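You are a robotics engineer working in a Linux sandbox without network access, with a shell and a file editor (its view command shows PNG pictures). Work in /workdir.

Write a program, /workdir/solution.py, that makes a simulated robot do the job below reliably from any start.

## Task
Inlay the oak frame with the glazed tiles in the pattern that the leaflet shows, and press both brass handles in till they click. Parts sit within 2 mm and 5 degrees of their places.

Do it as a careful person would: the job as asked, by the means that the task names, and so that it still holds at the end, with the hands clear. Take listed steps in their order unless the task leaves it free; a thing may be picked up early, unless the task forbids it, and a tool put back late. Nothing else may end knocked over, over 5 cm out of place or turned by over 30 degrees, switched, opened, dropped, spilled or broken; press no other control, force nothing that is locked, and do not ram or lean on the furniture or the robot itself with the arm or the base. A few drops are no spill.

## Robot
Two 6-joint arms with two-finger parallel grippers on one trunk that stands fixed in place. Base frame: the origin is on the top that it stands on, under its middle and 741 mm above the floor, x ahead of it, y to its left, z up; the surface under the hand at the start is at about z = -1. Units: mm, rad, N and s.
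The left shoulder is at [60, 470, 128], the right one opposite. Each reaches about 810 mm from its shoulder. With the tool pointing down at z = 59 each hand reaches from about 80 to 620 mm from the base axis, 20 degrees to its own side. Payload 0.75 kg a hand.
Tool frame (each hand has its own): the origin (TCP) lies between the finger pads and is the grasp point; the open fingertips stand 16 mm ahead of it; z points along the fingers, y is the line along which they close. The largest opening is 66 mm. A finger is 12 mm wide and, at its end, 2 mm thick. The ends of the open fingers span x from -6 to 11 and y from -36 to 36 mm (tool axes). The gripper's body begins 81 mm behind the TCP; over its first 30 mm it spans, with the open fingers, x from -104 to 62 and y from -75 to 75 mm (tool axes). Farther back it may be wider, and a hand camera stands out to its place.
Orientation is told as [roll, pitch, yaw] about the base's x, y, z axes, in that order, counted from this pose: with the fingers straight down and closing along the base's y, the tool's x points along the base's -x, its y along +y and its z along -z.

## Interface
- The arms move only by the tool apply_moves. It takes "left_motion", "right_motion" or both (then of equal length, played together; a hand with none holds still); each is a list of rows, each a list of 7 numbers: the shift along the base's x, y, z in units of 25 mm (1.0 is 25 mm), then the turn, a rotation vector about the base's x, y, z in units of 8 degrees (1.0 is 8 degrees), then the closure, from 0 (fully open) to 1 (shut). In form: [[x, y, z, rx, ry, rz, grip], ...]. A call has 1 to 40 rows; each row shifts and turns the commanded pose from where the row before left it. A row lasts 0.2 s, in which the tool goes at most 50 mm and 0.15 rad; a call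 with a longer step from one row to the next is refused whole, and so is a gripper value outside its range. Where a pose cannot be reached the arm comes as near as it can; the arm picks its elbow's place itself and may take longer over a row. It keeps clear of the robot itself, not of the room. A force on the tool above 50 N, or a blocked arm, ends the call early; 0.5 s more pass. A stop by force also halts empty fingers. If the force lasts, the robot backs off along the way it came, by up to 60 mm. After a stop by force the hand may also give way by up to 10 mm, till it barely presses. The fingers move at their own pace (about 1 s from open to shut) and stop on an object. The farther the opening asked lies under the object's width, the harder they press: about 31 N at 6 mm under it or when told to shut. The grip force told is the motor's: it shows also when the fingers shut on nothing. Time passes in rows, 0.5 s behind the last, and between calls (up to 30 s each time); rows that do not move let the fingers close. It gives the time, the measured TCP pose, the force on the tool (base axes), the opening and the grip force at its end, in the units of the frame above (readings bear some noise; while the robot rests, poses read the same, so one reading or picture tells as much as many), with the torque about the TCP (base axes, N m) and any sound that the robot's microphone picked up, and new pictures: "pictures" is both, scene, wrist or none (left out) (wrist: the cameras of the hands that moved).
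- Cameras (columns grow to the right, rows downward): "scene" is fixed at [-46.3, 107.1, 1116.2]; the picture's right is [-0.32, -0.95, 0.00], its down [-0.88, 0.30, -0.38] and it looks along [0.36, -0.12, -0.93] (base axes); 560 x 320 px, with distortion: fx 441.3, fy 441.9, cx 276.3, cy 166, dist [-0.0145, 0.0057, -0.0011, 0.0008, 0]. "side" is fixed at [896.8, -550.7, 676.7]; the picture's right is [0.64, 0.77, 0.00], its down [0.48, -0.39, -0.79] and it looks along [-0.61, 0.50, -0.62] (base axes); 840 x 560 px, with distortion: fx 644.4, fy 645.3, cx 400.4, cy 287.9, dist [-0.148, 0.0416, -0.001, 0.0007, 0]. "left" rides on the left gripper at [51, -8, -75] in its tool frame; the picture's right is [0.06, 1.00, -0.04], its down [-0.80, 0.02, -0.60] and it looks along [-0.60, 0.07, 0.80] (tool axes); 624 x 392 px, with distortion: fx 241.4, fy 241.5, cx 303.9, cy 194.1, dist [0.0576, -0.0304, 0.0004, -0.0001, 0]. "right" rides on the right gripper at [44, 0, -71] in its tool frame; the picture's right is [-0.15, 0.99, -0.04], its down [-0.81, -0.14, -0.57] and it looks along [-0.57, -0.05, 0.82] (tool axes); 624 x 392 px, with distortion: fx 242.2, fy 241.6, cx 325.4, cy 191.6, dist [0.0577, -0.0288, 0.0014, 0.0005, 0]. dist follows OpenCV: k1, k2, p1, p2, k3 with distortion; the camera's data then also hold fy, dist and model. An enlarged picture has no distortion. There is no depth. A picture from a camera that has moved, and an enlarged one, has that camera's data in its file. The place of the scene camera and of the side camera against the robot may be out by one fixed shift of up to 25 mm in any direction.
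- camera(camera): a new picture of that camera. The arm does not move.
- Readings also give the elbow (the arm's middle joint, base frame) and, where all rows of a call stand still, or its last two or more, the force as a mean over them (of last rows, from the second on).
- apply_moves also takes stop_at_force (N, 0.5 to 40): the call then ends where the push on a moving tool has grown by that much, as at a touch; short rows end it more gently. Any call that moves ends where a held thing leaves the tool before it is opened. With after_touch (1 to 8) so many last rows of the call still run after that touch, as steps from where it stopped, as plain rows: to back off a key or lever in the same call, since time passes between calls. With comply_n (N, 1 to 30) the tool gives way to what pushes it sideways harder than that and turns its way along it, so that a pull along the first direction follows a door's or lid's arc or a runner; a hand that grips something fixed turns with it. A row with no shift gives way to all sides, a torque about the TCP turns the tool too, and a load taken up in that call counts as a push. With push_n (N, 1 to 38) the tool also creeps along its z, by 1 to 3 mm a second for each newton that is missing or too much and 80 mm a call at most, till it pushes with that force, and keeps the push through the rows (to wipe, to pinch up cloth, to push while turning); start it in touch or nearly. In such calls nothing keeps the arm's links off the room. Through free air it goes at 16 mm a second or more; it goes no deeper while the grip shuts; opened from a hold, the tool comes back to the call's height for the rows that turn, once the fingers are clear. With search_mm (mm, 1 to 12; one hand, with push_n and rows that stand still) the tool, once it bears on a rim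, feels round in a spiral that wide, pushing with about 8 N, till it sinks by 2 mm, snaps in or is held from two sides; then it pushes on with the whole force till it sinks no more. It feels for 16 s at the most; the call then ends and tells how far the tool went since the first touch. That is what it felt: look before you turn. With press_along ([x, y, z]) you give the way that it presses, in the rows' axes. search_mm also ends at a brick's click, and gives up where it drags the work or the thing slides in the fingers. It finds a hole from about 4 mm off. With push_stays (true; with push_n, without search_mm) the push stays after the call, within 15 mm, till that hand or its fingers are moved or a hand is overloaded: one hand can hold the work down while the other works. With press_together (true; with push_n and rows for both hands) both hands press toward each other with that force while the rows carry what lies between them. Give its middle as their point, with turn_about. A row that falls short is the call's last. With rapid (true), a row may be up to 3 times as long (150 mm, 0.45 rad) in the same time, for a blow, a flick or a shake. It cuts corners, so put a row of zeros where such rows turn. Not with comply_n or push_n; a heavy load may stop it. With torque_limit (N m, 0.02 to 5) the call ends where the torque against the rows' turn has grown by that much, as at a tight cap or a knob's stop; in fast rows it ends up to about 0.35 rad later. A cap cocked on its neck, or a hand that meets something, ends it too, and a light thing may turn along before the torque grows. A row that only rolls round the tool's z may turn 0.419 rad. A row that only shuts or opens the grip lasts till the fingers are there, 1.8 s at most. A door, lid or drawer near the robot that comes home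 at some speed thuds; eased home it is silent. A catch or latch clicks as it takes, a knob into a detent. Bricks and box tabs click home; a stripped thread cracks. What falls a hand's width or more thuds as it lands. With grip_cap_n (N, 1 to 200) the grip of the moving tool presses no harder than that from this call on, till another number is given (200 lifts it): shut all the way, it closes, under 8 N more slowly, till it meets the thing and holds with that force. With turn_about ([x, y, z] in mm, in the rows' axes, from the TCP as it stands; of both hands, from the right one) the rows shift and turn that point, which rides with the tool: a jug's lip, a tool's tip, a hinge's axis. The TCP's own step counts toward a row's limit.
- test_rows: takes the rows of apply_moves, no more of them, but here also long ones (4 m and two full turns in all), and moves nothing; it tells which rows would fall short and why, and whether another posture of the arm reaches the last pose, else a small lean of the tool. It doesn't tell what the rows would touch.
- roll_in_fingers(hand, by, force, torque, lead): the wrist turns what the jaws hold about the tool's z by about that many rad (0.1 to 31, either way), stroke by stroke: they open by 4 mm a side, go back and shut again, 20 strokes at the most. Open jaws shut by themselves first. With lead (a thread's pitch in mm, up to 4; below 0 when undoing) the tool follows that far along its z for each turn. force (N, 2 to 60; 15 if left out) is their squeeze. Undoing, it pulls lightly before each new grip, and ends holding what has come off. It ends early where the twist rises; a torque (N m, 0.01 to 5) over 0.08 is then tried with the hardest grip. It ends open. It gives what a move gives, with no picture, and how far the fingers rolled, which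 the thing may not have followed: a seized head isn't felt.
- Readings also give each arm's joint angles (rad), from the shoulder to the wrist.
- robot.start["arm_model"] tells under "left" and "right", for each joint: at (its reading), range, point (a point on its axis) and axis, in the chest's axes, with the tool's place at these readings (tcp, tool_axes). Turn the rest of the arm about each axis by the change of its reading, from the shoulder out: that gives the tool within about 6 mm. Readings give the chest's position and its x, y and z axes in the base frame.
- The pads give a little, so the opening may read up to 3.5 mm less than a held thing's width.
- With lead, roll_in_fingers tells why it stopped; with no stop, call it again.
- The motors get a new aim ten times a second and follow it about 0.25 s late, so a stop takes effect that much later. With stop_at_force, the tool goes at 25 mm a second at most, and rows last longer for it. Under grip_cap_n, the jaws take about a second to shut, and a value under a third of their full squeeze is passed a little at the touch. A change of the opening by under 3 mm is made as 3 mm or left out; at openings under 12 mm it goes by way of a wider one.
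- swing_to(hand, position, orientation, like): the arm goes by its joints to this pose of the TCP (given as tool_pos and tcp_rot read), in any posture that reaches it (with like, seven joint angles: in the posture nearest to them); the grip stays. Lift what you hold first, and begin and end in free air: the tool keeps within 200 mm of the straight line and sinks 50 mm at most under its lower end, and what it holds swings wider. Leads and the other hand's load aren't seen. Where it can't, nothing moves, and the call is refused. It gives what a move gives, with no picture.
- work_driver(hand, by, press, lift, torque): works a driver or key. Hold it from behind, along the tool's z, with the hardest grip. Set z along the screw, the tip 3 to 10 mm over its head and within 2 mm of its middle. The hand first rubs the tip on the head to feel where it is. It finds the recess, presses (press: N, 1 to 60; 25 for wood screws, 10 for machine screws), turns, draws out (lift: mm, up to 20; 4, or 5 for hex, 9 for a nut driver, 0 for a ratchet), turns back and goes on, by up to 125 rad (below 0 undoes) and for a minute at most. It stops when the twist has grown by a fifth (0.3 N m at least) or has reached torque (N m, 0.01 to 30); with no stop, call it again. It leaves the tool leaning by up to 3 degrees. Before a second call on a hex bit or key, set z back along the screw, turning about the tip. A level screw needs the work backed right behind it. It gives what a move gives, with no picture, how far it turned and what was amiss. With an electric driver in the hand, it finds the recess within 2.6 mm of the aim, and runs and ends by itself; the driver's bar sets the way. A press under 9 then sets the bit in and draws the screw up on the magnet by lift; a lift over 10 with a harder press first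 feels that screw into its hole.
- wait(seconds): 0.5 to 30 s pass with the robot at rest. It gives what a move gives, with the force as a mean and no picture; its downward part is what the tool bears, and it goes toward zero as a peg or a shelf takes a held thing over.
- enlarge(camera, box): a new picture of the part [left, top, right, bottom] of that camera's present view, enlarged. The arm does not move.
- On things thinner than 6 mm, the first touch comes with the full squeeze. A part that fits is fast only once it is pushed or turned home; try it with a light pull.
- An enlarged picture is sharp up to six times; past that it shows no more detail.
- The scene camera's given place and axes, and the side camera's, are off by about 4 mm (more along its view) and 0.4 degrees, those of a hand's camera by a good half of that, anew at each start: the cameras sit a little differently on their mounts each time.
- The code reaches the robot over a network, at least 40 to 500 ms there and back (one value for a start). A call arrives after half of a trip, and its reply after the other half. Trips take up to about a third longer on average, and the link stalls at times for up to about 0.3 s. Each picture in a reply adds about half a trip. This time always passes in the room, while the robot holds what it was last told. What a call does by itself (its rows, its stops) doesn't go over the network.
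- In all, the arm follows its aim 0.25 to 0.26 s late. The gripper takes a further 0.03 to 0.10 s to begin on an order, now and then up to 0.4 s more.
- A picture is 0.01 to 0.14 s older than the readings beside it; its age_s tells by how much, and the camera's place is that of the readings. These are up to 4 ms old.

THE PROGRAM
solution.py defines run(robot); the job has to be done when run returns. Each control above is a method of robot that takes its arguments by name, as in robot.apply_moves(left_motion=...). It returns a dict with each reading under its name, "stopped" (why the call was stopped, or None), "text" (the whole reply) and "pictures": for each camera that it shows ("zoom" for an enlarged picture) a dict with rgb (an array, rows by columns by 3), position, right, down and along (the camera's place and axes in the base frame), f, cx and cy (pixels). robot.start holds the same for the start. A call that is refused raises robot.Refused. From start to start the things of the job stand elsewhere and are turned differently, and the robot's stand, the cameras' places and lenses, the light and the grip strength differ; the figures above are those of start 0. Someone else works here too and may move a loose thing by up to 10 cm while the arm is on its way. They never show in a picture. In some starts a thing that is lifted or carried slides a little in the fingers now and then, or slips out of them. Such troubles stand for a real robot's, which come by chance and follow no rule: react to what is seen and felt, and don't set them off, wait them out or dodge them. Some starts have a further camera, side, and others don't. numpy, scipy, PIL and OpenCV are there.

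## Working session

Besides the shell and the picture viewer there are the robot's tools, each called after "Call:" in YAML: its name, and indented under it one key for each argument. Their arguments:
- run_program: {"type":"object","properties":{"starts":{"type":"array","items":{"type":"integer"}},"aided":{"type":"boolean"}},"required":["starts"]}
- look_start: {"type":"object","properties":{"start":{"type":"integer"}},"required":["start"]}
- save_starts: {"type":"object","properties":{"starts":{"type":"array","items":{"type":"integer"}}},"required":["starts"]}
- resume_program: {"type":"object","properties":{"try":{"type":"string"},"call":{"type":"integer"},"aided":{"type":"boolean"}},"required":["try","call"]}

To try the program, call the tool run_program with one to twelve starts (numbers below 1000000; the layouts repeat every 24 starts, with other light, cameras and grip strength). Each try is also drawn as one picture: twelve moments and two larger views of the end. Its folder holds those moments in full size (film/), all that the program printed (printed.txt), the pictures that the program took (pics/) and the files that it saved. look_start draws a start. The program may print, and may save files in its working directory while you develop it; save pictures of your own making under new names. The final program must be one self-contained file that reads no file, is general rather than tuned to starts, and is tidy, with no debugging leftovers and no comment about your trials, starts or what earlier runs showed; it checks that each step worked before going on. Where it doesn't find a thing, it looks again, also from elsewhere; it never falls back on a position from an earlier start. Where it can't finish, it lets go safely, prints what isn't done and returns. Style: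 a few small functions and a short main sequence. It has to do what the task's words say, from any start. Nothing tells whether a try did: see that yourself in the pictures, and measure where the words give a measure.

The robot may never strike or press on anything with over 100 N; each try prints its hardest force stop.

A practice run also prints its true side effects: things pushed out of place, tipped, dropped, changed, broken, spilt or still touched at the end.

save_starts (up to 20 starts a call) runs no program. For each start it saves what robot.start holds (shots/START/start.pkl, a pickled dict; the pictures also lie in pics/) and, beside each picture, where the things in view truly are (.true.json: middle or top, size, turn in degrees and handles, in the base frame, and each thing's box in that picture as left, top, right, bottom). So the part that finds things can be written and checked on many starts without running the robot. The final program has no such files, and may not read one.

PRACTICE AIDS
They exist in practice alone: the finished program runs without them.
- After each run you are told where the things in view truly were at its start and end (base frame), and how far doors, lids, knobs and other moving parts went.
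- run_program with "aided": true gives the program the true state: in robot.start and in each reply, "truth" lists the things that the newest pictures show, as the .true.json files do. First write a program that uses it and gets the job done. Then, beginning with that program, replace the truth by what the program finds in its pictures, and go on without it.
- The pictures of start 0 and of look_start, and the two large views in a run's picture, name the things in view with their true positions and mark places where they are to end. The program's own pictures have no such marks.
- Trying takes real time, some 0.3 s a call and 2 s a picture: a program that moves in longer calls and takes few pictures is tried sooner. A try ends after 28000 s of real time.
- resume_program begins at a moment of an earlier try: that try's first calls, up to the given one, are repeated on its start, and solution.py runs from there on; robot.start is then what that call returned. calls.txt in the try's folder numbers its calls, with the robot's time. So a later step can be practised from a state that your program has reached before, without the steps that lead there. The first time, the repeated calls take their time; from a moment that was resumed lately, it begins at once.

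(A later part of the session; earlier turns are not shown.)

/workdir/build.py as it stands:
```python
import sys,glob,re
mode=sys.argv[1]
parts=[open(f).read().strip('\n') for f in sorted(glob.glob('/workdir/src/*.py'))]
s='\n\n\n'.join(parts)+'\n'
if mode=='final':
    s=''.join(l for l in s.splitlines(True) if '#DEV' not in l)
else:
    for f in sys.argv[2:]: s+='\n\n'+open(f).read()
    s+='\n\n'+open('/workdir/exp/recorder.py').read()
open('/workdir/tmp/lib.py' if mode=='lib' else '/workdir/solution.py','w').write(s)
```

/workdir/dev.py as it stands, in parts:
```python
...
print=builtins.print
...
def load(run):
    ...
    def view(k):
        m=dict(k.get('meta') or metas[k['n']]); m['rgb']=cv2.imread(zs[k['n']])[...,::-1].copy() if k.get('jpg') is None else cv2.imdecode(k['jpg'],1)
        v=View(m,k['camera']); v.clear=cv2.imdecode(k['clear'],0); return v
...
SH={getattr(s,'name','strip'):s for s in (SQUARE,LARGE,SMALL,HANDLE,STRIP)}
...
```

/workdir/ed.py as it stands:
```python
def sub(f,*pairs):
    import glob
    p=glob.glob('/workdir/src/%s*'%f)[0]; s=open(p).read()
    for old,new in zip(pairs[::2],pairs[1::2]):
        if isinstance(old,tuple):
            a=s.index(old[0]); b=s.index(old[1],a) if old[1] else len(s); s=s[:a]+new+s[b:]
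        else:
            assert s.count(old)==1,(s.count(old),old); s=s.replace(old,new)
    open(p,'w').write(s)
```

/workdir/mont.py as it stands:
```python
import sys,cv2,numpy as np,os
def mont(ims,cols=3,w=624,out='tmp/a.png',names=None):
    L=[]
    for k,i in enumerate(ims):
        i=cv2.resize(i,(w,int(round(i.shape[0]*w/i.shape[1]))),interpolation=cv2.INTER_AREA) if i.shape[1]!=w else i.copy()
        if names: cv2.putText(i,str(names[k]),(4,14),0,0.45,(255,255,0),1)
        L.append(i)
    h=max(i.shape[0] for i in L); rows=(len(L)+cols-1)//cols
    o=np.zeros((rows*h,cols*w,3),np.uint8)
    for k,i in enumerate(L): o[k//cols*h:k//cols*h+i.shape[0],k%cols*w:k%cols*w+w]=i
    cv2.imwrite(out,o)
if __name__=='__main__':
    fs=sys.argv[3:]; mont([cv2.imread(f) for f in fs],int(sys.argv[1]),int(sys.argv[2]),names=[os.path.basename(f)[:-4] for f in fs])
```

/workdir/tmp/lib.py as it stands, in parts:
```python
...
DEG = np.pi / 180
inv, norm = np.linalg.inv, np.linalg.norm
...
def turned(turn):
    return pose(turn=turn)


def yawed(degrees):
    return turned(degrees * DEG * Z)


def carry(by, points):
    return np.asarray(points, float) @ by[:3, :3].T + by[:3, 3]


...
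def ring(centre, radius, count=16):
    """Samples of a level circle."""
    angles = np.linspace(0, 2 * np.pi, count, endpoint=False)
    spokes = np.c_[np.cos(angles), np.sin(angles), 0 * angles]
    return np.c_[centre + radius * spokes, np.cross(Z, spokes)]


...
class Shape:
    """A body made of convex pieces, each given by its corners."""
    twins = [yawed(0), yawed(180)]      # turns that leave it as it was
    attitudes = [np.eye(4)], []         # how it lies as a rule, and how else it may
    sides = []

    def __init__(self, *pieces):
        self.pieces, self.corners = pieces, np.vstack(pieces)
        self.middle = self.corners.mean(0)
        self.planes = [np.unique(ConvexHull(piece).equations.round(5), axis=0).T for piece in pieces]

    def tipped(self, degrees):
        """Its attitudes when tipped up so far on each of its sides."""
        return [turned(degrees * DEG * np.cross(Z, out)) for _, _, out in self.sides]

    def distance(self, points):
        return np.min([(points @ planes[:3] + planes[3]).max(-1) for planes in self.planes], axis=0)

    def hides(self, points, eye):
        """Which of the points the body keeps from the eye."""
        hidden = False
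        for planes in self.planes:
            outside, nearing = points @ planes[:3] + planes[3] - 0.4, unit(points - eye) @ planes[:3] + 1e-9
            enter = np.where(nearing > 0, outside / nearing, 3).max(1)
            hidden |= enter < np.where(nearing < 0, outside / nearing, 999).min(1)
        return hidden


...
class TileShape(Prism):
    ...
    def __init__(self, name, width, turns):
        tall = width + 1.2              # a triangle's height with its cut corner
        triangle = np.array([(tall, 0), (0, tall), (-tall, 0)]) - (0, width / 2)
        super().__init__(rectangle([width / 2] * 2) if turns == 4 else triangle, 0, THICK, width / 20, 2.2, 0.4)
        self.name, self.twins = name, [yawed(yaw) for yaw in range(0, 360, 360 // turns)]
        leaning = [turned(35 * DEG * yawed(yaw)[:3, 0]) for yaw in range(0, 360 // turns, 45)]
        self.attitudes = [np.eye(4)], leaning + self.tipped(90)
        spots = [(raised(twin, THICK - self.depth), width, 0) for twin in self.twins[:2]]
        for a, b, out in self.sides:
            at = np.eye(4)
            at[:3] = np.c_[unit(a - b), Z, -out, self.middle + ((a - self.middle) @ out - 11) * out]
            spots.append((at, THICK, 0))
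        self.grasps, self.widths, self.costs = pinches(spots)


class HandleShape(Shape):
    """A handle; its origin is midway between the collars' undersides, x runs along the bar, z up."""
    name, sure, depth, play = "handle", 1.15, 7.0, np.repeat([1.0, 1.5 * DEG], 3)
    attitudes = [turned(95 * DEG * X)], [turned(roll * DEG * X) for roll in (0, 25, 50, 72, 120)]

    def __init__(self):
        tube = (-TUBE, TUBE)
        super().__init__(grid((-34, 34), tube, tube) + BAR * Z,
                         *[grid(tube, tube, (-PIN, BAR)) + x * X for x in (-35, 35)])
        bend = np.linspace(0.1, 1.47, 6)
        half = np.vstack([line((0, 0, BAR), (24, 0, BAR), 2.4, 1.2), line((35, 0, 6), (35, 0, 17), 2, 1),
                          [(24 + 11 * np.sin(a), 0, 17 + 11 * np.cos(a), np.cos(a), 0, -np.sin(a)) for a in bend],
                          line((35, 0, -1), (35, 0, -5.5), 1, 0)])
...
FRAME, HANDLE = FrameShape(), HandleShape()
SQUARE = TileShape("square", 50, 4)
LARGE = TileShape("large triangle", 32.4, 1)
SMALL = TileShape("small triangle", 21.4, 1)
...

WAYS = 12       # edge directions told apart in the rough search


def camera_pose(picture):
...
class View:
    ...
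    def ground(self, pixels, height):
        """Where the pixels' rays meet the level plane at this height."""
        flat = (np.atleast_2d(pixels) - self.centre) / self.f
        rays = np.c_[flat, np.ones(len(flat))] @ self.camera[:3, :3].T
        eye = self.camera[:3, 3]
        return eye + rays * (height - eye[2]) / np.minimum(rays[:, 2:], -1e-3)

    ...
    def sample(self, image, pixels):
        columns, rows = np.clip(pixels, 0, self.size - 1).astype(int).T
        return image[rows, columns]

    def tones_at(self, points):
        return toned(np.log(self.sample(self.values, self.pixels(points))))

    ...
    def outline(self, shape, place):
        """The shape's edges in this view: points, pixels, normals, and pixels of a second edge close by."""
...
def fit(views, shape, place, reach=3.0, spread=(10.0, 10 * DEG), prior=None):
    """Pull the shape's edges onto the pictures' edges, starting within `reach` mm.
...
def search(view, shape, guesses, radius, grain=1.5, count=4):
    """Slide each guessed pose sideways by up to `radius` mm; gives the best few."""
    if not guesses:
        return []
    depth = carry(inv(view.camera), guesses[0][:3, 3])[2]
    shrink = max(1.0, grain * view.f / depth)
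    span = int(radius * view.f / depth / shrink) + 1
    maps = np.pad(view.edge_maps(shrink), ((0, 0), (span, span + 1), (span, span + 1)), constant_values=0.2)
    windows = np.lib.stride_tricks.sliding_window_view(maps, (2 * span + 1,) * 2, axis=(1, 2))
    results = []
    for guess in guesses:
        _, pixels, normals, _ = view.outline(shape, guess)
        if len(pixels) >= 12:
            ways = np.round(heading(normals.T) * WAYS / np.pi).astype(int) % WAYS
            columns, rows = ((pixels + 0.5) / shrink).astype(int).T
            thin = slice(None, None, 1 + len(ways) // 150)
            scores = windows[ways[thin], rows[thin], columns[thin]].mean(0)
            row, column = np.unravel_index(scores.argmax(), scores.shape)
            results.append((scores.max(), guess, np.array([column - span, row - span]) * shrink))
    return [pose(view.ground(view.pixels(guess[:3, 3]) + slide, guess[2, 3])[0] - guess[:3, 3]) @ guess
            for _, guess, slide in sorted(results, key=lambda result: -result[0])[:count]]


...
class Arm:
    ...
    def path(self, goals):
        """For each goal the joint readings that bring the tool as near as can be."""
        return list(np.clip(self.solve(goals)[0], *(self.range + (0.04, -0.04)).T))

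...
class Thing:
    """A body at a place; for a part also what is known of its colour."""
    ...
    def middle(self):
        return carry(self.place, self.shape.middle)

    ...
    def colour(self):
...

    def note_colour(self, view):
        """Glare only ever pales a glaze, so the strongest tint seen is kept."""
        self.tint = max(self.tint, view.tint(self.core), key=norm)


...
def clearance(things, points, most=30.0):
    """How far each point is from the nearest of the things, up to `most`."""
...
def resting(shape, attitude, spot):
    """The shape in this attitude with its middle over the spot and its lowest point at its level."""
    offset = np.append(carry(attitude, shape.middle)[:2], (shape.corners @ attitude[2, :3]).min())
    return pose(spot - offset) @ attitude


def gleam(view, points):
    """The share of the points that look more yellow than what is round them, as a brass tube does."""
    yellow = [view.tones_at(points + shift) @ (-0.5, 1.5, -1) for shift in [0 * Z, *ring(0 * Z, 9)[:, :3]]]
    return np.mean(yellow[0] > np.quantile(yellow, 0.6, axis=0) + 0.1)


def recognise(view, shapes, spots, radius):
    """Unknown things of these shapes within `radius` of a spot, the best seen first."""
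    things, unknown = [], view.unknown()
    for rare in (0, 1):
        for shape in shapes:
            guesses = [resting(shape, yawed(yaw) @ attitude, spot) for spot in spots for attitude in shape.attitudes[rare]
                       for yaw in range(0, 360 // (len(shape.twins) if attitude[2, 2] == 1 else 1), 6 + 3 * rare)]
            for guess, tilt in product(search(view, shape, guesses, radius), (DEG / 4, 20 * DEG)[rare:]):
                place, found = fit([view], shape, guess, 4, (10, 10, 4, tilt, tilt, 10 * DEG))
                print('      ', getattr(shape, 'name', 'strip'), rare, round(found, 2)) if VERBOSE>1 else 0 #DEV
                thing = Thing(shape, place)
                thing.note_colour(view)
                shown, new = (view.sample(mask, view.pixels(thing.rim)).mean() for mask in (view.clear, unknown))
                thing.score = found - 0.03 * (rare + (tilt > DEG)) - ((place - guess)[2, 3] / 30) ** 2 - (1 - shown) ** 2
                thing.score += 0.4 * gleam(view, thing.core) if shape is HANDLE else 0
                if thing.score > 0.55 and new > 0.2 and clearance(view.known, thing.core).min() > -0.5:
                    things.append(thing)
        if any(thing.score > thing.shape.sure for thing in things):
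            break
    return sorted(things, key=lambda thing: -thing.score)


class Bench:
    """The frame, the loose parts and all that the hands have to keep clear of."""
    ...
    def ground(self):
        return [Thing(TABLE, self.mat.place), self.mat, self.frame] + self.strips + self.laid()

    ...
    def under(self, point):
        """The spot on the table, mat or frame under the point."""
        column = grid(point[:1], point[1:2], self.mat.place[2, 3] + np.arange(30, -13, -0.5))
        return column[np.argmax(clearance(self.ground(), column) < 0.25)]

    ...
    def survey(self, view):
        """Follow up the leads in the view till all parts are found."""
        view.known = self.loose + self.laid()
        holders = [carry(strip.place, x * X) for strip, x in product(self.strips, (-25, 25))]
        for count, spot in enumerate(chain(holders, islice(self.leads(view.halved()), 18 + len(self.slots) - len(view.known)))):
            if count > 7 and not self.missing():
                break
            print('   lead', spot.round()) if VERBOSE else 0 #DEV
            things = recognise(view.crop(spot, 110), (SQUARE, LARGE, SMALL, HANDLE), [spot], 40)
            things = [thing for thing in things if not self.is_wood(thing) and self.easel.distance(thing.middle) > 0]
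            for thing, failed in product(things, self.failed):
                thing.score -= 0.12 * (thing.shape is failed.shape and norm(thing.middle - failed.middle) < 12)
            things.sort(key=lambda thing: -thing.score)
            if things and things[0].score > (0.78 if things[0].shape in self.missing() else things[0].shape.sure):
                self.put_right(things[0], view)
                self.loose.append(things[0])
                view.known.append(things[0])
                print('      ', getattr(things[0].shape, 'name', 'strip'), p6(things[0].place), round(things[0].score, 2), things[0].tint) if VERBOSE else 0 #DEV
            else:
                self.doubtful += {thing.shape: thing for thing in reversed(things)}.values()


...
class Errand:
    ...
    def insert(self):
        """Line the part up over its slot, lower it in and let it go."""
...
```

```bash
cd /workdir && cat src/80*
```

```text
# ---------------------------------------------------------------- moving one part

class Errand:
    """One part's move from where it lies to one of the slots, or to a stop on the way."""

    def __init__(self, worker, part, slots, failures):
        self.worker, self.bench, self.part, self.shape = worker, worker.bench, part, part.shape
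        self.slots, self.failures = slots, failures
        self.arm = self.plan = self.origin = None
        self.held = None                # the part's pose in the tool frame while it is gripped

    def inspect(self):
        """Find the part again from close by."""
        part, view = self.part, self.arm.look([self.part.middle], 70)
        view.known = [thing for thing in self.bench.loose if thing is not part and thing.shape is part.shape]
        guesses = [found.place for found in recognise(view, [self.shape], [self.bench.under(part.middle)], 28)[:3]]
        prior = part.place #DEV
        view.blockers = self.bench.around(part)
        place, found = best_fit([view], self.shape, [part.place] + guesses, reach=4)
        keep('inspect', view, shape=self.shape.name, place=place, prior=prior, found=found); free = part.nearest(place) #DEV
        if found < 0.72 - 0.025 * self.failures:
            raise Trouble(f"a {self.shape.name} is not where it was seen")
        part.place, part.tint, part.seen_close = part.nearest(place), part.tint * (1 if part.seen_close else 0.6), True
        part.note_colour(view)
        self.bench.put_right(part, view)
        print('  inspect', self.arm.name[0], round(found, 2), p6(part.place), d6(part.place, free), view.tint(part.core)) #DEV

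    def look_over(self):
        """Take a first close look with the hand that gets there best."""
        yaws = 50 * self.failures + np.arange(0, 180, 90 if self.failures else 20)
        spots = [pose(self.part.middle + height * Z) @ yawed(yaw) for height, yaw in product((62, 80, 105), yaws)]
        self.arm, tool = easiest(self.worker.arms, self.bench.obstacles(), spots, OPEN)
        self.worker.reach(self.arm, tool, OPEN)
        self.inspect()

    def draw_out(self):
        """Slide a part that can't be gripped where it lies into the open."""
        shift = way_out(self.bench, self.part)
        self.worker.slide(self.part, shift)
        self.part.place = pose(shift) @ self.part.place
        self.look_over()

    def approach(self):
        """Plan the move and bring the hand over the part, till the plan stands the look from there."""
        for leeway in range(1, 7):
            self.plan = plan = plan_move(self.worker.arms, self.bench, self.part, self.slots, self.failures)
            if plan is None:
                self.draw_out()
                continue
            over = self.part.place @ plan.grasp @ pose(-45 * Z)
            if plan.arm is self.arm and abs(self.arm.path([over])[0] - self.arm.joints).max() < 0.4:
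                return
            self.arm, planned = plan.arm, self.part.place
            self.worker.reach(self.arm, over, plan.width + 10)
            self.inspect()
            if max(self.part.misfit(planned)) < leeway:
                return
        raise Trouble(f"no grasp of the {self.shape.name} was found")

    def look_again(self, spread):
        view = self.arm.look(self.part.corners, 10)
        view.blockers = self.bench.around(self.part)
        prior = self.part.place; keep('again', view, shape=self.shape.name, place=prior) #DEV
        self.part.place, _ = track([view], self.shape, self.part.place, spread)
        self.part.note_colour(view)
        KEEP[-1].update(place=self.part.place, prior=prior); print('  again', d6(inv(self.arm.pose) @ prior, inv(self.arm.pose) @ self.part.place)) #DEV

    def pick(self):
        """Grip the part and lift it."""
        arm, plan, part = self.arm, self.plan, self.part
        arm.opening = plan.width + 10
        arm.move(part.place @ plan.grasp @ pose(-17 * Z), 14)
        self.look_again((1.5, 1.5, 0.3, *self.shape.play[3:]))
        tool = part.place @ plan.grasp
        arm.settle(tool @ pose(-13 * Z), 1.3, 5)
        arm.move(tool @ pose(-0.7 * Z), 4)
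        arm.settle(tool, 0.7, 6)
        held, miss = inv(arm.pose) @ part.place, (inv(tool) @ arm.pose)[:3, 3]
        if norm(miss) < 3:
            arm.grip(max(0, plan.width - 9))
        print('  gripped', miss, arm.width, plan.width, arm.force) #DEV
        if not -4 < arm.width - plan.width < 2.5:
            self.let_go(10)
            raise Trouble(f"the {self.shape.name} was not gripped well")
        twist = between(inv(plan.grasp), held)
        self.held = moved(held, np.r_[0, plan.aside - (held @ plan.grasp)[1, 3], 0, -twist[3], 0, -twist[5]])
        self.origin = arm.pose
        self.bench.loose.remove(part)
        arm.move(raised(arm.pose, 25))
        self.worker.forget_sounds()
        part.place = arm.pose @ self.held
        self.look_again(self.shape.play)
        self.held = inv(arm.pose) @ part.place

    def bring(self, goal):
        self.worker.go(self.arm, goal @ inv(self.held), [carry(self.held, self.shape.corners)])

    def let_go(self, gap=6):
        self.held = None
        self.arm.grip(min(OPEN, self.plan.width + gap))
        self.arm.move(self.arm.pose @ pose(-28 * Z))

    def give_up(self):
        """Forget the part; if it is still in the hand, set it down where it was taken, or failing that right below."""
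        arm = self.arm
        self.bench.loose = [thing for thing in self.bench.loose if thing is not self.part]
        self.bench.failed += [self.part] * (self.origin is None)
        if self.held is not None:
            arm.anchor()
        if self.held is not None and arm.width > self.plan.width - 5:
            lowest = min(carry(arm.pose @ self.held, self.shape.corners), key=lambda corner: corner[2])
            spot, self.origin = self.origin, pose(self.bench.under(lowest) - lowest) @ arm.pose
            arm.move(raised(arm.pose, 15))
            self.bring(raised(spot, 8) @ self.held)
            arm.settle(raised(spot, 2), 1.2, 3)
            self.let_go()

    def measure(self, held):
        """See where the held part is against the frame; gives its pose from the tool, as the arm reckons that."""
        arm, part = self.arm, self.part
        part.place = arm.pose @ held
        views = self.worker.frame_views(arm, part)
        tool = views[0].camera @ inv(arm.mount)
        part.place, shifted = track(views, self.shape, tool @ self.held, self.shape.play)
        keep('measure', place=part.place); print('   measure', d6(self.plan.goal, part.place), 'held', d6(self.held, inv(tool) @ part.place), self.worker.note) #DEV
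        if shifted:
            self.held = inv(tool) @ part.place
        part.note_colour(views[0])
        if part.colour != self.plan.slot.colour:
            raise Trouble(f"the {self.shape.name} is not {self.plan.slot.colour} after all")
        return inv(arm.pose) @ part.place

    def steer(self, goal, held, within, tries):
        tool = goal @ inv(held)
        if room(self.bench.obstacles(), tool, BODY) < 0:
            raise Trouble(f"the {self.shape.name} has turned too far in the fingers")
        self.arm.settle(tool, within, tries, carry(held, self.shape.corners))

    def align(self, goal, within, held):
        """Bring the held part to the goal by sight."""
        for attempt in range(8):
            self.steer(goal, held, 0.7 * within, 12)
            held = self.measure(held)
            if np.less(self.part.misfit(goal), (within, within + 1)).all():
                return held
            if attempt and max(self.part.misfit(goal)) > 4:
                break
            within += 0.07
        raise Trouble(f"the {self.shape.name} could not be lined up")

    def lowest(self, held):
        """How far over the goal the part has to be let go for the opening fingers to touch nothing."""
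        heights = np.arange(2.5, 14, 0.5)
        tools = np.array([raised(self.plan.goal, height) @ inv(held) for height in heights])
        return heights[np.minimum(room(self.bench.obstacles(), tools, fingers(self.plan.width + 6)), 1.2).argmax()]

    def insert(self):
        """Line the part up over its slot, lower it in and let it go."""
        arm, part, handle = self.arm, self.part, self.shape is HANDLE
        goal = self.plan.goal @ pose({LARGE: 0.5, SMALL: -0.5}.get(self.shape, 0) * Y)     # a little away from the rim
        self.bring(raised(goal, THICK + 6))
        self.worker.watch(self.worker.other(arm), goal[:3, 3])
        held = self.align(raised(goal, THICK + 4), 1.5, self.held)
        for _ in range(5):
            arm.move(raised(goal, RIM + 2.5) @ inv(held), 3)
            held = self.align(raised(goal, RIM + 2.5), 0.8, held)
            low = raised(goal, 2.5 if handle else max(4.5, self.lowest(held)))
            arm.move(low @ inv(held), 2)
            self.steer(low, held, *((1.5, 2) if handle else (0.7, 6)))
            held = self.measure(held) if handle else held
            part.place = arm.pose @ held
            print('   lowered', np.round(part.misfit(low), 2), d6(goal, part.place), arm.force) #DEV
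            if np.less(part.misfit(low), (3, 1.9) if handle else (0.95, 2)).all():
                self.let_go(14 if handle else 6)
                part.place = low if handle else self.plan.goal
                return
        raise Trouble(f"the {self.shape.name} did not go in")

    def set_down(self):
        """Leave the part at its stop; a tile that is tipped up is swept over onto its underside."""
        arm, goal = self.arm, raised(self.plan.goal, self.lowest(self.held))
        self.bring(raised(goal, 7))
        arm.settle(goal @ inv(self.held), 0.8, 8)
        if self.plan.width == THICK:
            arm.grip(THICK + 8)
            arm.move(pose(8 * Z - 35 * unit(goal[:3, 2] * (1, 1, 0))) @ arm.pose, 5)
        self.let_go(10)
        self.part.place = self.plan.goal

    def do(self):
        self.look_over()
        slot = self.bench.slot_at(self.part)
        if self.part.colour != self.slots[0].colour:
            return
        if slot in self.slots:
            self.worker.seat(self.part, slot)
            if slot.filled:
                return
        self.approach()
        self.pick()
        slot = self.plan.slot
        (self.insert if slot else self.set_down)()
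        self.bench.loose.append(self.part)
        if slot:
            self.worker.seat(self.part, slot)
            if not slot.filled:
                raise Trouble(f"the {slot} did not go home")


def choose(bench, slot, failures):
    """The loose part to try next for this kind of slot."""
    parts = [part for part in bench.loose if part.shape is slot.shape and part.colour == slot.colour]
    parts = parts or [part for part in bench.loose if part.shape is slot.shape and not part.seen_close]
    if parts:
        parts.sort(key=lambda part: (part.colour != "white", not part.seen_close, bench.frame.distance(part.middle)))
        return parts[failures // 3 % len(parts)]
    parts = [part for part in bench.doubtful if part.shape is slot.shape and clearance(bench.loose, part.core).min() > -0.5]
    if not parts:
        raise Trouble(f"no {slot.colour} {slot.shape.name} was found")
    part = sorted(parts, key=lambda part: -part.score)[failures % min(3, len(parts))]
    bench.doubtful.remove(part)
    bench.loose.append(part)
    return part


def persist(robot, step):
    """Do the step, at the third attempt if need be."""
    for _ in range(2):
        try:
            return step()
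        except (Trouble, robot.Refused) as trouble:
            print("Trying again:", trouble)
            print('TROUBLE', trouble, [f.name for f in traceback.extract_tb(trouble.__traceback__)][1:]) #DEV
    return step()


def fill(robot, worker, colour, shape):
    """Fill the slots of one step of the leaflet; after any trouble, tidy up and look afresh."""
    bench, failures = worker.bench, 0
    for _ in range(40):
        slots, errand = [slot for slot in bench.slots if (slot.colour, slot.shape, slot.filled) == (colour, shape, False)], None
        if not slots or failures > 7:
            return
        try:
            errand = Errand(worker, choose(bench, slots[0], failures), slots, failures)
            print('NEXT', slots[0].colour, slots[0].shape.name, p6(errand.part.place), errand.part.tint) #DEV
            errand.do()
            failures *= not any(slot.filled for slot in slots)
        except (Trouble, robot.Refused) as trouble:
            print("Trying again:", trouble)
            print('TROUBLE', str(trouble)[:100], [f.name for f in traceback.extract_tb(trouble.__traceback__)][2:]) #DEV
            failures += 1
            TROUBLES.append(1); assert len(TROUBLES) < MAXT #DEV
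            if errand:
                persist(robot, errand.give_up)
            if not errand or failures % 3 == 0:
                bench.loose = []
            persist(robot, worker.take_stock)


def do_steps(robot, worker, steps):
    """Do these steps of the leaflet, and again what a last look finds undone."""
    shapes = [shape for _, shape, _ in steps]
    persist(robot, worker.take_stock)
    for _ in range(3):
        for colour, shape, _ in steps:
            fill(robot, worker, colour, shape)
        persist(robot, worker.check)
        if all(slot.filled for slot in worker.bench.slots if slot.shape in shapes):
            return


def run(robot):
    worker = None
    try:
        worker = persist(robot, lambda: Worker(robot))
        STEPS[:FIRST] = [] #DEV
        do_steps(robot, worker, STEPS[:-1])
        do_steps(robot, worker, STEPS)
        persist(robot, worker.stand_clear)
    except (Trouble, robot.Refused) as trouble:
        print("Stopped:", trouble)
    undone = [str(slot) for slot in worker.bench.slots if not slot.filled] if worker else ["the whole job"]
    print("Not done: " + ", ".join(undone) if undone else "All tiles are laid and both handles are in.")
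    if worker: keep('end', worker.scene.look(worker.scene_pose, worker.bench.frame.corners, 20), frame=worker.bench.frame.place) #DEV
FIRST, MAXT, TROUBLES = 0, 14, [] #DEV
```

```bash
cd /workdir && cat exp/t_why.py exp/t_rec.py exp/t_sal.py exp/t_survey.py; cat dev.py; ls runs
```

```text
import sys; sys.path.insert(0,"/workdir")
from dev import *
run,call=sys.argv[1],int(sys.argv[2])
st,rec,K,view=load(run); arms,b=state(run,call); k=[k for k in K if k['tag']=='inspect' and k['call']<=call][-1]
sh=SH[k['shape']]; t=min([t for t in b.loose if t.shape is sh],key=lambda t:norm(t.place[:3,3]-k['place'][:3,3])); t.place=k['place']; b.put_right(t,view(k))
b.loose=[q for q in b.loose if q is t or norm(q.middle-t.middle)<100 and q.shape is not sh]
print(p6(t.place),'mat',p6(b.mat.place),'easel',p6(b.easel.place),'gap easel',b.easel.distance(t.core).min().round(1),'mat',b.mat.distance(t.core).min().round(1))
ob=b.obstacles(but=t); tools=t.place@sh.grasps; tilt=np.arccos(-tools[:,2,2].clip(-1,1))
for a in arms:
    f=(tilt<66*DEG); n=[f.sum()]
    f&=a.reaches(tools); n.append(f.sum()); f&=a.reaches(raised(tools,55)); n.append(f.sum())
    f&=room(ob,tools,BODY)>2; n.append(f.sum()); f&=room(ob,tools,[p-45*Z for p in BODY[1::2]])>2; n.append(f.sum())
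    shifts = grid([0], (0, -3, 3), sh.depth * np.array([0, -0.25, -0.5, -0.8]))
    g=np.array([room(ob, tools[f] @ pose(s), fingers(sh.widths[f] + 10)) for s in shifts]).max(0) if f.any() else []
    print(a.name,np.array(n),np.sort(g)[::-1][:8].round(1))
print(np.isfinite(pick_costs(arms,ob,sh,t.place)[0]).sum(1)); plan_move(arms,b,t,[s for s in b.slots if s.shape is sh and not s.filled],0); print(way_out(b,t))
import sys; sys.path.insert(0,"/workdir")
from dev import *
import dev
ims=[];names=[]
for a in sys.argv[1:]:
    run,x,y,sh=a.split(':'); sh=[s for n,s in SH.items() if n.startswith(sh)][0]
    st,rec,K,view=load(run); v=view([k for k in K if k['tag']=='scan'][0]); b=Bench(K[0]['frame'],v)
    spot=b.under(np.array([float(x),float(y),0])); c=v.crop(spot,110)
    T=recognise(c,[sh],[spot],40); print(a,spot[2].round(),[(round(float(t.score),2),p6(t.place).round().astype(int).tolist()) for t in T[:3]])
    c=v.crop(spot,45); ims.append(draw(c,[(sh,t.place) for t in T[:1]],380/c.size[0])); names.append(a[9:])
mont(ims,min(5,len(ims)),380,names=names)
import sys; sys.path.insert(0,"/workdir")
from dev import *
ims=[];names=[]
for run in sys.argv[1:]:
    run,_,tag=run.partition(':')
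    st,rec,K,view=load(run); v=view([k for k in K if k['tag']==('hscan' if tag else 'scan')][int(tag or 0)]); lv=K[0]['frame'][2,3]
    pts=grid(range(0,660,2),range(-660,660,2),[lv]); t=time.time()
    T=cv2.blur(v.tones_at(pts).reshape(330,660,3),(2,2))
    G=[]
    for s in ring(0*Z,22,12)[:,:2].round().astype(int):
        g=T-np.roll(T,s,(0,1)); G.append(norm(np.diff(g),axis=2)+1.3*g.mean(2))
    S=np.sort(G,axis=0)[2]
    im=v.sample(v.rgb,v.pixels(pts)).reshape(330,660,3)[...,::-1]*.35; im[...,1]+=np.clip(S*300,0,165)*(S>.1); im[...,2]+=160*(S>.2)
    ims.append(np.uint8(im[::-1,::-1])); names.append(run)
mont(ims,3,630,names=names)
import sys; sys.path.insert(0,"/workdir")
from dev import *
import dev
from multiprocessing import Pool
def go(run):
    run,_,call=run.partition(':')
    st,rec,K,view=load(run); fr=K[0]['frame']; S=[k for k in K if k['tag']=='scan']; k=[k for k in S if k['call']>=int(call or 0)][0]; v=view(k); t=time.time()
    n=[0]; r0=recognise
    def spy(*a): n[0]+=1; return r0(*a)
    dev.recognise=spy
    b=Bench(fr,view(S[0]))
    for s,f in zip(b.slots,k.get('filled',[])): s.filled=f
    b.renew(v); b.survey(v); dev.recognise=r0
    O=lambda L:[f"{(t_.colour[0]+t_.shape.name[:2]) if t_.shape is not STRIP else 'st'}{round(t_.score*100)}"+('/%d'%(np.arccos(t_.place[2,2])/DEG) if t_.place[2,2]<.99 else '') for t_ in L]; o=O([t for t in b.loose if t.score<.9 or t.shape is HANDLE])
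    print(run[-3:],n[0],'%.0fs'%(time.time()-t),len(b.loose),[getattr(s,'name','strip') for s in b.missing()],' '.join(sorted(o,key=lambda s:s[1:3]+s[0])),'| DOUBT',' '.join(sorted(set(O([r for r in b.doubtful if r.score>.65])))))
    v.clear[:]=1; v.rgb=draw(v,[(t.shape,t.place) for t in b.loose],col=(255,0,255))[...,::-1]
    return topview(v,fr[2,3],(20,620),(-600,600),.8)
runs=sys.argv[1:]
if len(runs)==1: dev.VERBOSE=1
cv2.setNumThreads(1)
with Pool(2) as p: ims=p.map(go,runs)
mont(ims[:6],min(2,len(ims)),960)
if ims[6:]: mont(ims[6:12],2,960,'tmp/b.png')
import os,sys,glob,json,pickle,cv2,numpy as np
os.system('cd /workdir && python3 build.py lib')
exec(open('/workdir/tmp/lib.py').read())
print=builtins.print
from mont import mont
def load(run):
    d=glob.glob('/workdir/runs/%s*'%run)[0]
    start,rec,keep=pickle.load(open(d+'/rec.pkl','rb'))
    zs=sorted(glob.glob(d+'/pics/*zoom.png'),key=lambda f:int(os.path.basename(f).split('_')[0]))
    metas=[r[2]['pictures']['zoom'] for r in rec if isinstance(r[2],dict) and 'zoom' in r[2].get('pictures',{})]
    def view(k):
        m=dict(k.get('meta') or metas[k['n']]); m['rgb']=cv2.imread(zs[k['n']])[...,::-1].copy() if k.get('jpg') is None else cv2.imdecode(k['jpg'],1)
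        v=View(m,k['camera']); v.clear=cv2.imdecode(k['clear'],0); return v
    return start,rec,keep,view
def draw(v,items=(),s=1,col=(255,255,0)):
    im=cv2.resize(v.rgb[...,::-1],None,fx=s,fy=s,interpolation=cv2.INTER_CUBIC)
    for shape,place in items:
        for u in v.outline(shape,place)[1]: cv2.circle(im,tuple(int(round(x)) for x in (u+.5)*s-.5),1,col,-1)
    return im
def p6(T): return np.r_[T[:3,3],Rotation.from_matrix(T[:3,:3]).as_euler('xyz',degrees=True)].round(1)
class Replay:
    class Refused(Exception): pass
    def __init__(s,run):
        d=glob.glob('/workdir/runs/%s*'%run)[0]; s.start,s.rec,s.keep=pickle.load(open(d+'/rec.pkl','rb')); s.i=0
        s.zs=sorted(glob.glob(d+'/pics/*zoom.png'),key=lambda f:int(os.path.basename(f).split('_')[0]))
    def __getattr__(s,name):
        def call(**kw):
            while s.rec[s.i][0]!=name: s.i+=1
            r=s.rec[s.i][2]; s.i+=1
            if 'zoom' in r.get('pictures',{}): z=r['pictures']['zoom']; z['rgb']=cv2.imread(s.zs[z['n']])[...,::-1].copy()
            return r
        return call
def undist(w,camera,s=1.5):
    H,W=w['rgb'].shape[:2]
    m1,m2=cv2.initUndistortRectifyMap(np.array([[w['f'],0,w['cx']-.5],[0,w['fy'],w['cy']-.5],[0,0,1]]),np.array(w['dist']),None,np.array([[w['f']*s,0,w['cx']*s-.5],[0,w['f']*s,w['cy']*s-.5],[0,0,1]]),(int(W*s),int(H*s)),cv2.CV_32FC1)
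    return View(dict(rgb=cv2.remap(w['rgb'],m1,m2,cv2.INTER_CUBIC),f=w['f']*s,cx=w['cx']*s,cy=w['cy']*s),camera)
def toolpose(r,h): return pose(r[h+'_tool_pos'],Rotation.from_euler('xyz',r[h+'_tcp_rot']).as_rotvec())@DOWN
def topview(v,z,x=(-60,760),y=(-620,620),s=1.):
    xs=np.arange(x[1],x[0],-1/s); ys=np.arange(y[1],y[0],-1/s)
    P=np.stack([*np.meshgrid(xs,ys,indexing='ij'),np.full((len(xs),len(ys)),z)],-1)
    return cv2.remap(v.rgb[...,::-1].copy(),v.pixels(P).astype(np.float32),None,cv2.INTER_LINEAR)
SH={getattr(s,'name','strip'):s for s in (SQUARE,LARGE,SMALL,HANDLE,STRIP)}
def shots(run,lo,hi,r=60,w=400):
    """crops with overlays of the kept close views between two call numbers; r>100 shows the wide views instead"""
    st,rec,K,view=load(run); ims=[];names=[]
    for i,k in enumerate(K):
        if not lo<=k['call']<=hi or k['camera'] is None: continue
        v=view(k)
        if 'shape' not in k:
            if r>100 and 'frame' in k: c=v if k['tag']=='wide' else v.crop(k['frame'][:3,3],r); ims.append(draw(c,[(FRAME,k['frame'])]*(k['tag']=='wide'),w/c.size[0])); names.append('%d %s'%(k['call'],k['tag']))
            continue
        sh=SH[k['shape']]
        if k['tag']=='close':
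            m=[q for q in K[i:i+3] if q['tag']=='measure']; pl=m[0]['place'] if m else k['part']
        else: pl=k['place']
        c=v.crop(carry(pl,sh.middle),r); s=w/c.size[0]; im=draw(c,[(sh,pl)],s)
        ims.append(im[:w]); names.append('%d %s'%(k['call'],k['tag']))
    return ims,names
def state(run,call):
    """arms and bench as of the last stock-taking before this call"""
    st,rec,K,view=load(run); R=Replay(run); arms=[Arm(R,'left'),Arm(R,'right')]
    r=[q[2] for q in rec[:call] if isinstance(q[2],dict) and 'left_tool_pos' in q[2]][-1]
    for a in arms: a.zero,a.mount=K[0]['arms'][a.name]; a.read(r)
    scans=[k for k in K if k['tag']=='scan' and k['call']<=call]
    b=Bench(K[0]['frame'],view(scans[0])); b.frame.place=scans[-1]['frame']
    for s,f in zip(b.slots,[k for k in K if 'filled' in k and k['call']<=call][-1]['filled']): s.filled=f
    for n,p,t,s in [k for k in K if k['tag']=='stock' and k['call']<=call][-1]['loose']:
        b.loose.append(Thing(SH[n],p)); b.loose[-1].tint=t; b.loose[-1].score=s
    return arms,b
003_start1
004_start0
005_start0
006_start0
007_start12
008_start0
008_start20
009_start0
011_start0
012_start24
012_start25
012_start26
012_start27
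012_start28
012_start29
012_start30
012_start31
012_start32
012_start33
012_start34
012_start35
013_start24
013_start31
013_start35
014_start24
014_start35
015_start24
015_start31
016_start24
016_start25
016_start26
016_start29
016_start31
017_start24
017_start25
017_start29
017_start31
018_start24
019_start24
020_start72
020_start73
020_start75
020_start77
020_start80
020_start81
020_start85
020_start91
021_start100
021_start101
021_start102
021_start103
021_start106
021_start107
021_start108
021_start110
021_start115
021_start116
021_start119
021_start98
```

```bash
cd /workdir && python3 exp/t_rec.py 021_start116:498:429:sq 021_start116:428:509:sm 021_start108:318:508:sm 021_start119:214:461:sm; du -sh runs; df -h /workdir | tail -1
```

```text
021_start116:498:429:sq 4.0 []
021_start116:428:509:sm -8.0 [(0.66, [421, 494, 5, 11, 16, 136]), (0.59, [423, 498, -2, -22, 16, 5])]
021_start108:318:508:sm -7.0 [(0.79, [319, 515, 3, -84, 44, -179]), (0.79, [318, 501, 3, -96, -41, 2]), (0.78, [318, 515, 3, -84, 40, -177])]
021_start119:214:461:sm -6.0 [(0.9, [224, 461, -1, -39, -32, 2]), (0.61, [223, 449, 2, -88, -39, -5]), (0.58, [223, 463, -6, -8, -13, -8])]
4.7G	runs
/dev/vda        252G  6.5G   75G   8% /
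```

View /workdir/tmp/a.png

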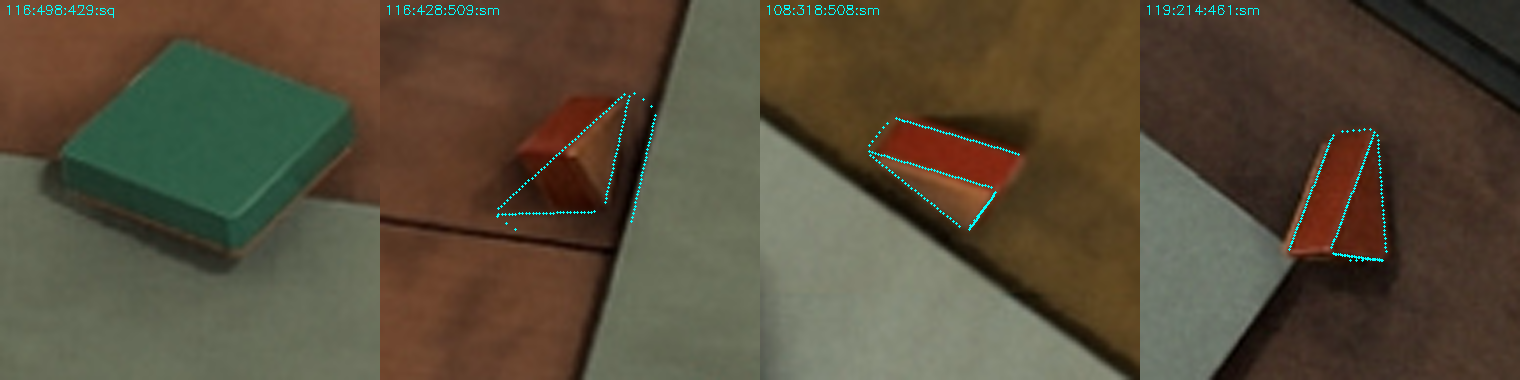

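```bash
cd /workdir && cat > exp/t_sal2.py <<'EOF'
import sys; sys.path.insert(0,"/workdir")
from dev import *
import dev
from multiprocessing import Pool
def sal(view,thing,r):
    pts=thing.core
    gaps=view.tones_at(pts)-np.array([view.tones_at(pts+s) for s in ring(0*Z,r,12)[:,:3]])
    m=norm(np.diff(gaps),axis=2)+1.3*gaps.mean(2).clip(0)
    return np.sort(m,axis=0)[2]
def go(run):
    try: st,rec,K,view=load(run)
    except Exception as e: return []
    S=[k for k in K if k['tag']=='scan']
    if not S or 'frame' not in K[0]: return []
    v=view(S[0]); allt=[]; r0=recognise
    def spy(*a):
        r=r0(*a); allt.extend(r); return r
    dev.recognise=spy
    try: b=Bench(K[0]['frame'],v); b.survey(v)
    except Trouble as e: print(run,e); return []
    finally: dev.recognise=r0
    out=[]
    for t in allt:
        if t.shape is HANDLE: continue
        true=t in b.loose
        if not true and (clearance(b.loose,t.core).min()<0 or t not in b.doubtful): continue
        out.append((run,true,t.colour[0]+t.shape.name[:2],t.score,np.quantile(sal(v,t,44),[.25,.5]),t.middle.round()))
    return out
cv2.setNumThreads(1)
runs=[r for r in sorted(os.listdir('runs')) if r[:3] in('012','020','021')]
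with Pool(2) as p: R=sum(p.map(go,runs,1),[])
pickle.dump(R,open('tmp/sal.pkl','wb'))
T=sorted([r for r in R if r[1]],key=lambda r:r[4][1]); G=sorted([r for r in R if not r[1]],key=lambda r:-r[4][1])
print(len(T),len(G))
for r in T[:16]+G[:16]: print(r[0],r[1],r[2],round(r[3],2),r[4].round(2),r[5])
print(np.quantile([r[4][1] for r in G],[.5,.75,.9]))
EOF
time OMP_NUM_THREADS=1 python3 -u exp/t_sal2.py
```

```text
412 102
012_start29 True wla 0.8 [0.02 0.04] [ 309. -602.   18.]
020_start73 True wsq 0.9 [0.04 0.05] [246. 608.  25.]
021_start116 True rsm 0.85 [0.03 0.06] [ 238. -559.    5.]
021_start119 True rsm 0.88 [0.09 0.1 ] [ 401. -459.    7.]
021_start119 True tsq 0.95 [0.16 0.18] [ 358. -197.   13.]
020_start72 True tsq 0.97 [0.17 0.18] [ 329. -319.   18.]
021_start98 True tsq 0.93 [0.17 0.19] [ 242. -331.   18.]
012_start33 True tsq 0.91 [0.19 0.21] [ 306. -150.   16.]
020_start85 True tsq 0.94 [0.21 0.22] [ 360. -327.   19.]
012_start35 True tsq 0.96 [0.16 0.22] [ 196. -270.    9.]
012_start29 True wsq 0.97 [0.21 0.23] [ 244. -314.   19.]
021_start101 True tsq 0.93 [0.22 0.23] [ 242. -315.   19.]
012_start29 True wsq 0.96 [0.21 0.23] [ 477. -266.   20.]
012_start24 True wsq 0.95 [0.22 0.24] [ 328. -319.   18.]
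012_start26 True wla 0.96 [0.25 0.25] [ 515. -237.    6.]
020_start80 True tsq 0.97 [0.23 0.26] [ 369. -160.   11.]
020_start75 False yla 0.72 [0.77 0.79] [ 482. -458.   16.]
021_start108 False tsq 0.66 [0.46 0.47] [477. 505.   1.]
021_start108 False tsq 0.64 [0.46 0.47] [477. 505.   1.]
012_start34 False rsq 0.76 [0.45 0.46] [ 544. -468.    0.]
012_start34 False rsq 0.74 [0.45 0.46] [ 544. -468.    0.]
020_start73 False ysq 0.59 [0.43 0.45] [226. 662.  22.]
012_start32 False rsm 0.59 [0.3 0.4] [471. -25.  15.]
012_start32 False rsm 0.57 [0.31 0.35] [453. -87.  11.]
021_start119 False wla 0.58 [0.13 0.33] [410. 612.   8.]
021_start119 False rsm 0.58 [0.2  0.31] [402. 605.  12.]
012_start30 False wla 0.58 [0.16 0.3 ] [221. 611.   6.]
021_start108 False rsq 0.6 [0.16 0.3 ] [288. 663.  -1.]
012_start33 False wla 0.57 [0.17 0.28] [440. 104.  25.]
021_start116 False wla 0.59 [0.25 0.27] [443. -67.  20.]
021_start98 False rsm 0.62 [0.2  0.25] [447. 161.  22.]
012_start29 False rsm 0.68 [0.14 0.22] [461. 131.  32.]
[0.1  0.16 0.3 ]
real	5m7.691s
user	9m51.996s
sys	0m0.904s
```

```bash
cd /workdir && python3 - <<'EOF'
import pickle,numpy as np
R=pickle.load(open('tmp/sal.pkl','rb'))
for k in sorted({r[2] for r in R if r[1]}):
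    v=sorted(r[4][1] for r in R if r[1] and r[2]==k); print(k,len(v),np.round(v[:8],2),np.round(np.median(v),2))
print(sorted({r[0] for r in R}).__len__())
EOF
```

```text
rsm 92 [0.06 0.1  0.27 0.29 0.29 0.3  0.31 0.32] 0.62
rsq 40 [0.37 0.37 0.39 0.4  0.41 0.41 0.43 0.44] 0.59
tsq 75 [0.18 0.18 0.19 0.21 0.22 0.22 0.23 0.26] 0.5
wla 100 [0.04 0.25 0.3  0.31 0.31 0.32 0.32 0.33] 0.41
wsq 37 [0.05 0.23 0.23 0.24 0.29 0.29 0.29 0.3 ] 0.37
yla 41 [0.56 0.58 0.62 0.63 0.64 0.66 0.7  0.7 ] 1.06
ysq 27 [0.49 0.56 0.59 0.6  0.61 0.65 0.68 0.72] 1.02
23
```

```bash
cd /workdir && python3 - <<'EOF'
from ed import sub
sub('20','''    def tint(self, points):''','''    def salience(self, points):
        """How much the tone at each point stands out from those round it, other than by lying in the shade."""
        tones = self.tones_at(points)
        gaps = (tones - self.tones_at(points + shift) for shift in ring(0 * Z, 44, 12)[:, :3])
        return np.sort([norm(np.diff(gap), axis=1) + 1.3 * gap.mean(1).clip(0) for gap in gaps], axis=0)[2]

    def tint(self, points):''')
EOF
cat > exp/t_sal3.py <<'EOF'
import sys; sys.path.insert(0,"/workdir")
from dev import *
R=[];H=[]
for run in [r for r in sorted(os.listdir('runs')) if r[:3] in('020','021')]:
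    try: st,rec,K,view=load(run)
    except Exception as e: continue
    for k in K:
        if k['tag']=='inspect':
            v=view(k); t=Thing(SH[k['shape']],k['place']); t.note_colour(v)
            if t.shape is HANDLE: H.append((round(gleam(v,t.core),2),round(k['found'],2),run[-3:],k['call']))
            else: R.append((round(np.median(v.salience(t.core)),2),round(k['found'],2),t.colour[0]+k['shape'][:2],run[-3:],k['call']))
print(len(R)); print([tuple(map(str,r)) for r in sorted(R)[:26]]); print([tuple(map(str,r)) for r in sorted(H)[:10]],len(H))
EOF
python3 exp/t_sal3.py | tr -d "'"
```

```text
465
[(0.01, 0.05, rsm, t73, 732), (0.02, 0.04, rsm, 106, 873), (0.03, 0.06, tsq, 100, 291), (0.03, 0.15, rsm, 116, 1244), (0.03, 0.22, rsm, 116, 1979), (0.03, 0.41, wsq, 116, 552), (0.04, 0.04, wla, t85, 688), (0.04, 0.11, rsm, 116, 1486), (0.04, 0.13, rsm, 116, 1564), (0.05, 0.16, wsq, 116, 474), (0.05, 0.46, rsm, 116, 1642), (0.05, 0.67, rsm, 116, 1175), (0.05, 0.71, rsm, 116, 1400), (0.05, 0.74, yla, 108, 814), (0.06, 0.19, wsq, 116, 630), (0.06, 0.63, wla, t85, 675), (0.06, 0.84, rsm, 116, 1812), (0.07, 0.08, wla, 108, 824), (0.07, 0.12, wla, t72, 468), (0.07, 0.66, wla, 108, 849), (0.07, 0.77, rsm, 116, 1895), (0.08, 0.1, rsm, 116, 1322), (0.09, 0.23, rsm, 116, 1815), (0.09, 0.79, rsm, 116, 1898), (0.13, 0.69, rsm, 116, 1901), (0.13, 0.98, wla, 100, 601)]
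[(0.0, 0.05, 101, 1170), (0.0, 0.05, 101, 1364), (0.0, 0.06, 101, 1205), (0.0, 0.06, 101, 1402), (0.0, 0.07, 101, 1058), (0.0, 0.07, 101, 1546), (0.0, 0.08, 101, 1135), (0.0, 0.08, 101, 1437), (0.0, 0.08, 101, 1471), (0.0, 0.09, 101, 1245)] 104
```

```bash
cd /workdir && python3 - <<'EOF'
from ed import sub
sub('20','''    results = []
    for guess in guesses:
        _, pixels, normals, _ = view.outline(shape, guess)''','''    results, favour = [], 0
    if isinstance(shape, TileShape):
        middle, slides = carry(guesses[0], shape.middle), (np.indices(windows.shape[-2:]).T - span) * shrink
        favour = view.salience(view.ground(view.pixels(middle) + slides.reshape(-1, 2), middle[2]))
        favour = cv2.blur(favour.clip(0, SALIENT).reshape(slides.shape[:2]), (7, 7))
    for guess in guesses:
        _, pixels, normals, _ = view.outline(shape, guess)''',
'columns[thin]].mean(0)\n','columns[thin]].mean(0) + favour\n',
'WAYS = 12       # edge directions told apart in the rough search\n','WAYS = 12       # edge directions told apart in the rough search\nSALIENT = 0.2   # how much a tile stands out from its surroundings, as a rule at the least\n')
sub('10','''    attitudes = [np.eye(4)], []         # how it lies as a rule, and how else it may
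''','''    attitudes = ()                      # groups of ways in which it may lie, the usual one first
''','''        leaning = [turned(35 * DEG * yawed(yaw)[:3, 0]) for yaw in range(0, 360 // turns, 45)]
        self.attitudes = [np.eye(4)], leaning + self.tipped(90)
''','''        leaning = [turned(lean * DEG * yawed(yaw)[:3, 0]) for lean, yaw in product((18, 36), range(0, 360 // turns, 45))]
        self.attitudes = [np.eye(4)], leaning, self.tipped(90)
''','''    attitudes = [turned(95 * DEG * X)], [turned(roll * DEG * X) for roll in (0, 25, 50, 72, 120)]
''','''    attitudes = [[turned(roll * DEG * X) for roll in rolls] for rolls in ([95], [50, 72, 120], [0, 25])]
''')
sub('50',('def gleam(view, points):','def recognise('),'',
'''    def note_colour(self, view):''','''    def likeness(self, view):
        """What its colour in the view adds to its score: a tile stands out, and brass is yellower than what is round it."""
        if self.shape is not HANDLE:
            return 2 * min(0, np.median(view.salience(self.core)) - SALIENT)
        yellow = [view.tones_at(self.core + shift) @ (-0.5, 1.5, -1) for shift in [0 * Z, *ring(0 * Z, 9)[:, :3]]]
        return 0.4 * np.mean(yellow[0] > np.quantile(yellow, 0.6, axis=0) + 0.1)

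    def note_colour(self, view):''',
('    for rare in (0, 1):','        if any(thing.score > thing.shape.sure'),'''    for group, rare in enumerate((0, 1, 1)):
        for shape in shapes:
            guesses = [resting(shape, yawed(yaw) @ attitude, spot) for attitude in shape.attitudes[group]
                       for yaw in range(0, 360 // (len(shape.twins) if attitude[2, 2] == 1 else 1), 6 + 3 * rare)]
            for guess, tilt in product(search(view, shape, guesses, radius), (DEG / 4, 20 * DEG)[rare:]):
                place, found = fit([view], shape, guess, 4, (10, 10, 4, tilt, tilt, 10 * DEG))
                print('      ', shape.name, group, round(found, 2)) if VERBOSE>1 else 0 #DEV
                thing = Thing(shape, place)
                thing.note_colour(view)
                shown, new = (view.sample(mask, view.pixels(thing.rim)).mean() for mask in (view.clear, unknown))
                doubt = 0.03 * (rare + (tilt > DEG)) + ((place - guess)[2, 3] / 30) ** 2 + (1 - shown) ** 2
                thing.score = found + thing.likeness(view) - doubt
                if thing.score > 0.55 and new > 0.2 and clearance(view.known, thing.core).min() > -0.5:
                    things.append(thing)
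''','def recognise(view, shapes, spots, radius):','def recognise(view, shapes, spot, radius):','within `radius` of a spot','within `radius` of the spot','(SQUARE, LARGE, SMALL, HANDLE), [spot], 40)','(SQUARE, LARGE, SMALL, HANDLE), spot, 40)')
sub('80','[self.bench.under(part.middle)], 28)','self.bench.under(part.middle), 28)',
'if found < 0.72 - 0.025 * self.failures:','if found + min(0, Thing(self.shape, place).likeness(view)) < 0.72 - 0.025 * self.failures:')
EOF
cat ed.py; grep -n "def recognise" -B4 src/50*; grep -rn "recognise(" exp/*.py | cut -c1-150; sed -i 's/recognise(c,\[sh\],\[spot\],40)/recognise(c,[sh],spot,40)/' exp/t_rec.py;  time python3 exp/t_rec.py 021_start116:498:429:sq 021_start116:428:509:sm 021_start108:318:508:sm 021_start119:214:461:sm
```

```text
def sub(f,*pairs):
    import glob
    p=glob.glob('/workdir/src/%s*'%f)[0]; s=open(p).read()
    for old,new in zip(pairs[::2],pairs[1::2]):
        if isinstance(old,tuple):
            a=s.index(old[0]); b=s.index(old[1],a) if old[1] else len(s); s=s[:a]+new+s[b:]
        else:
            assert s.count(old)==1,(s.count(old),old); s=s.replace(old,new)
    open(p,'w').write(s)
88-    offset = np.append(carry(attitude, shape.middle)[:2], (shape.corners @ attitude[2, :3]).min())
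89-    return pose(spot - offset) @ attitude
90-
91-
92:def recognise(view, shapes, spot, radius):
exp/t_depth.py:11:            r=recognise(view(k),[sh],[c-6.5*Z],25)
exp/t_rec.py:9:    T=recognise(c,[sh],[spot],40); print(a,spot[2].round(),[(round(float(t.score),2),p6(t.place).round().astype(int).tolist()) for t in
021_start116:498:429:sq 4.0 [(0.88, [502, 424, 9, 21, 6, 73]), (0.86, [500, 423, 12, 21, 6, 73])]
021_start116:428:509:sm -8.0 [(0.86, [430, 512, 1, -87, -46, -173]), (0.66, [432, 499, 2, -96, 45, 3]), (0.65, [429, 512, 1, -85, -45, -175])]
021_start108:318:508:sm -7.0 [(0.79, [319, 515, 3, -84, 44, -178]), (0.78, [318, 501, 3, -96, -41, 2]), (0.78, [318, 515, 3, -84, 40, -177])]
021_start119:214:461:sm -6.0 [(0.9, [224, 461, -1, -39, -32, 2]), (0.9, [224, 461, -1, -39, -32, 2]), (0.58, [223, 463, -6, -8, -13, -8])]
real	0m4.154s
user	0m4.221s
sys	0m0.200s
```

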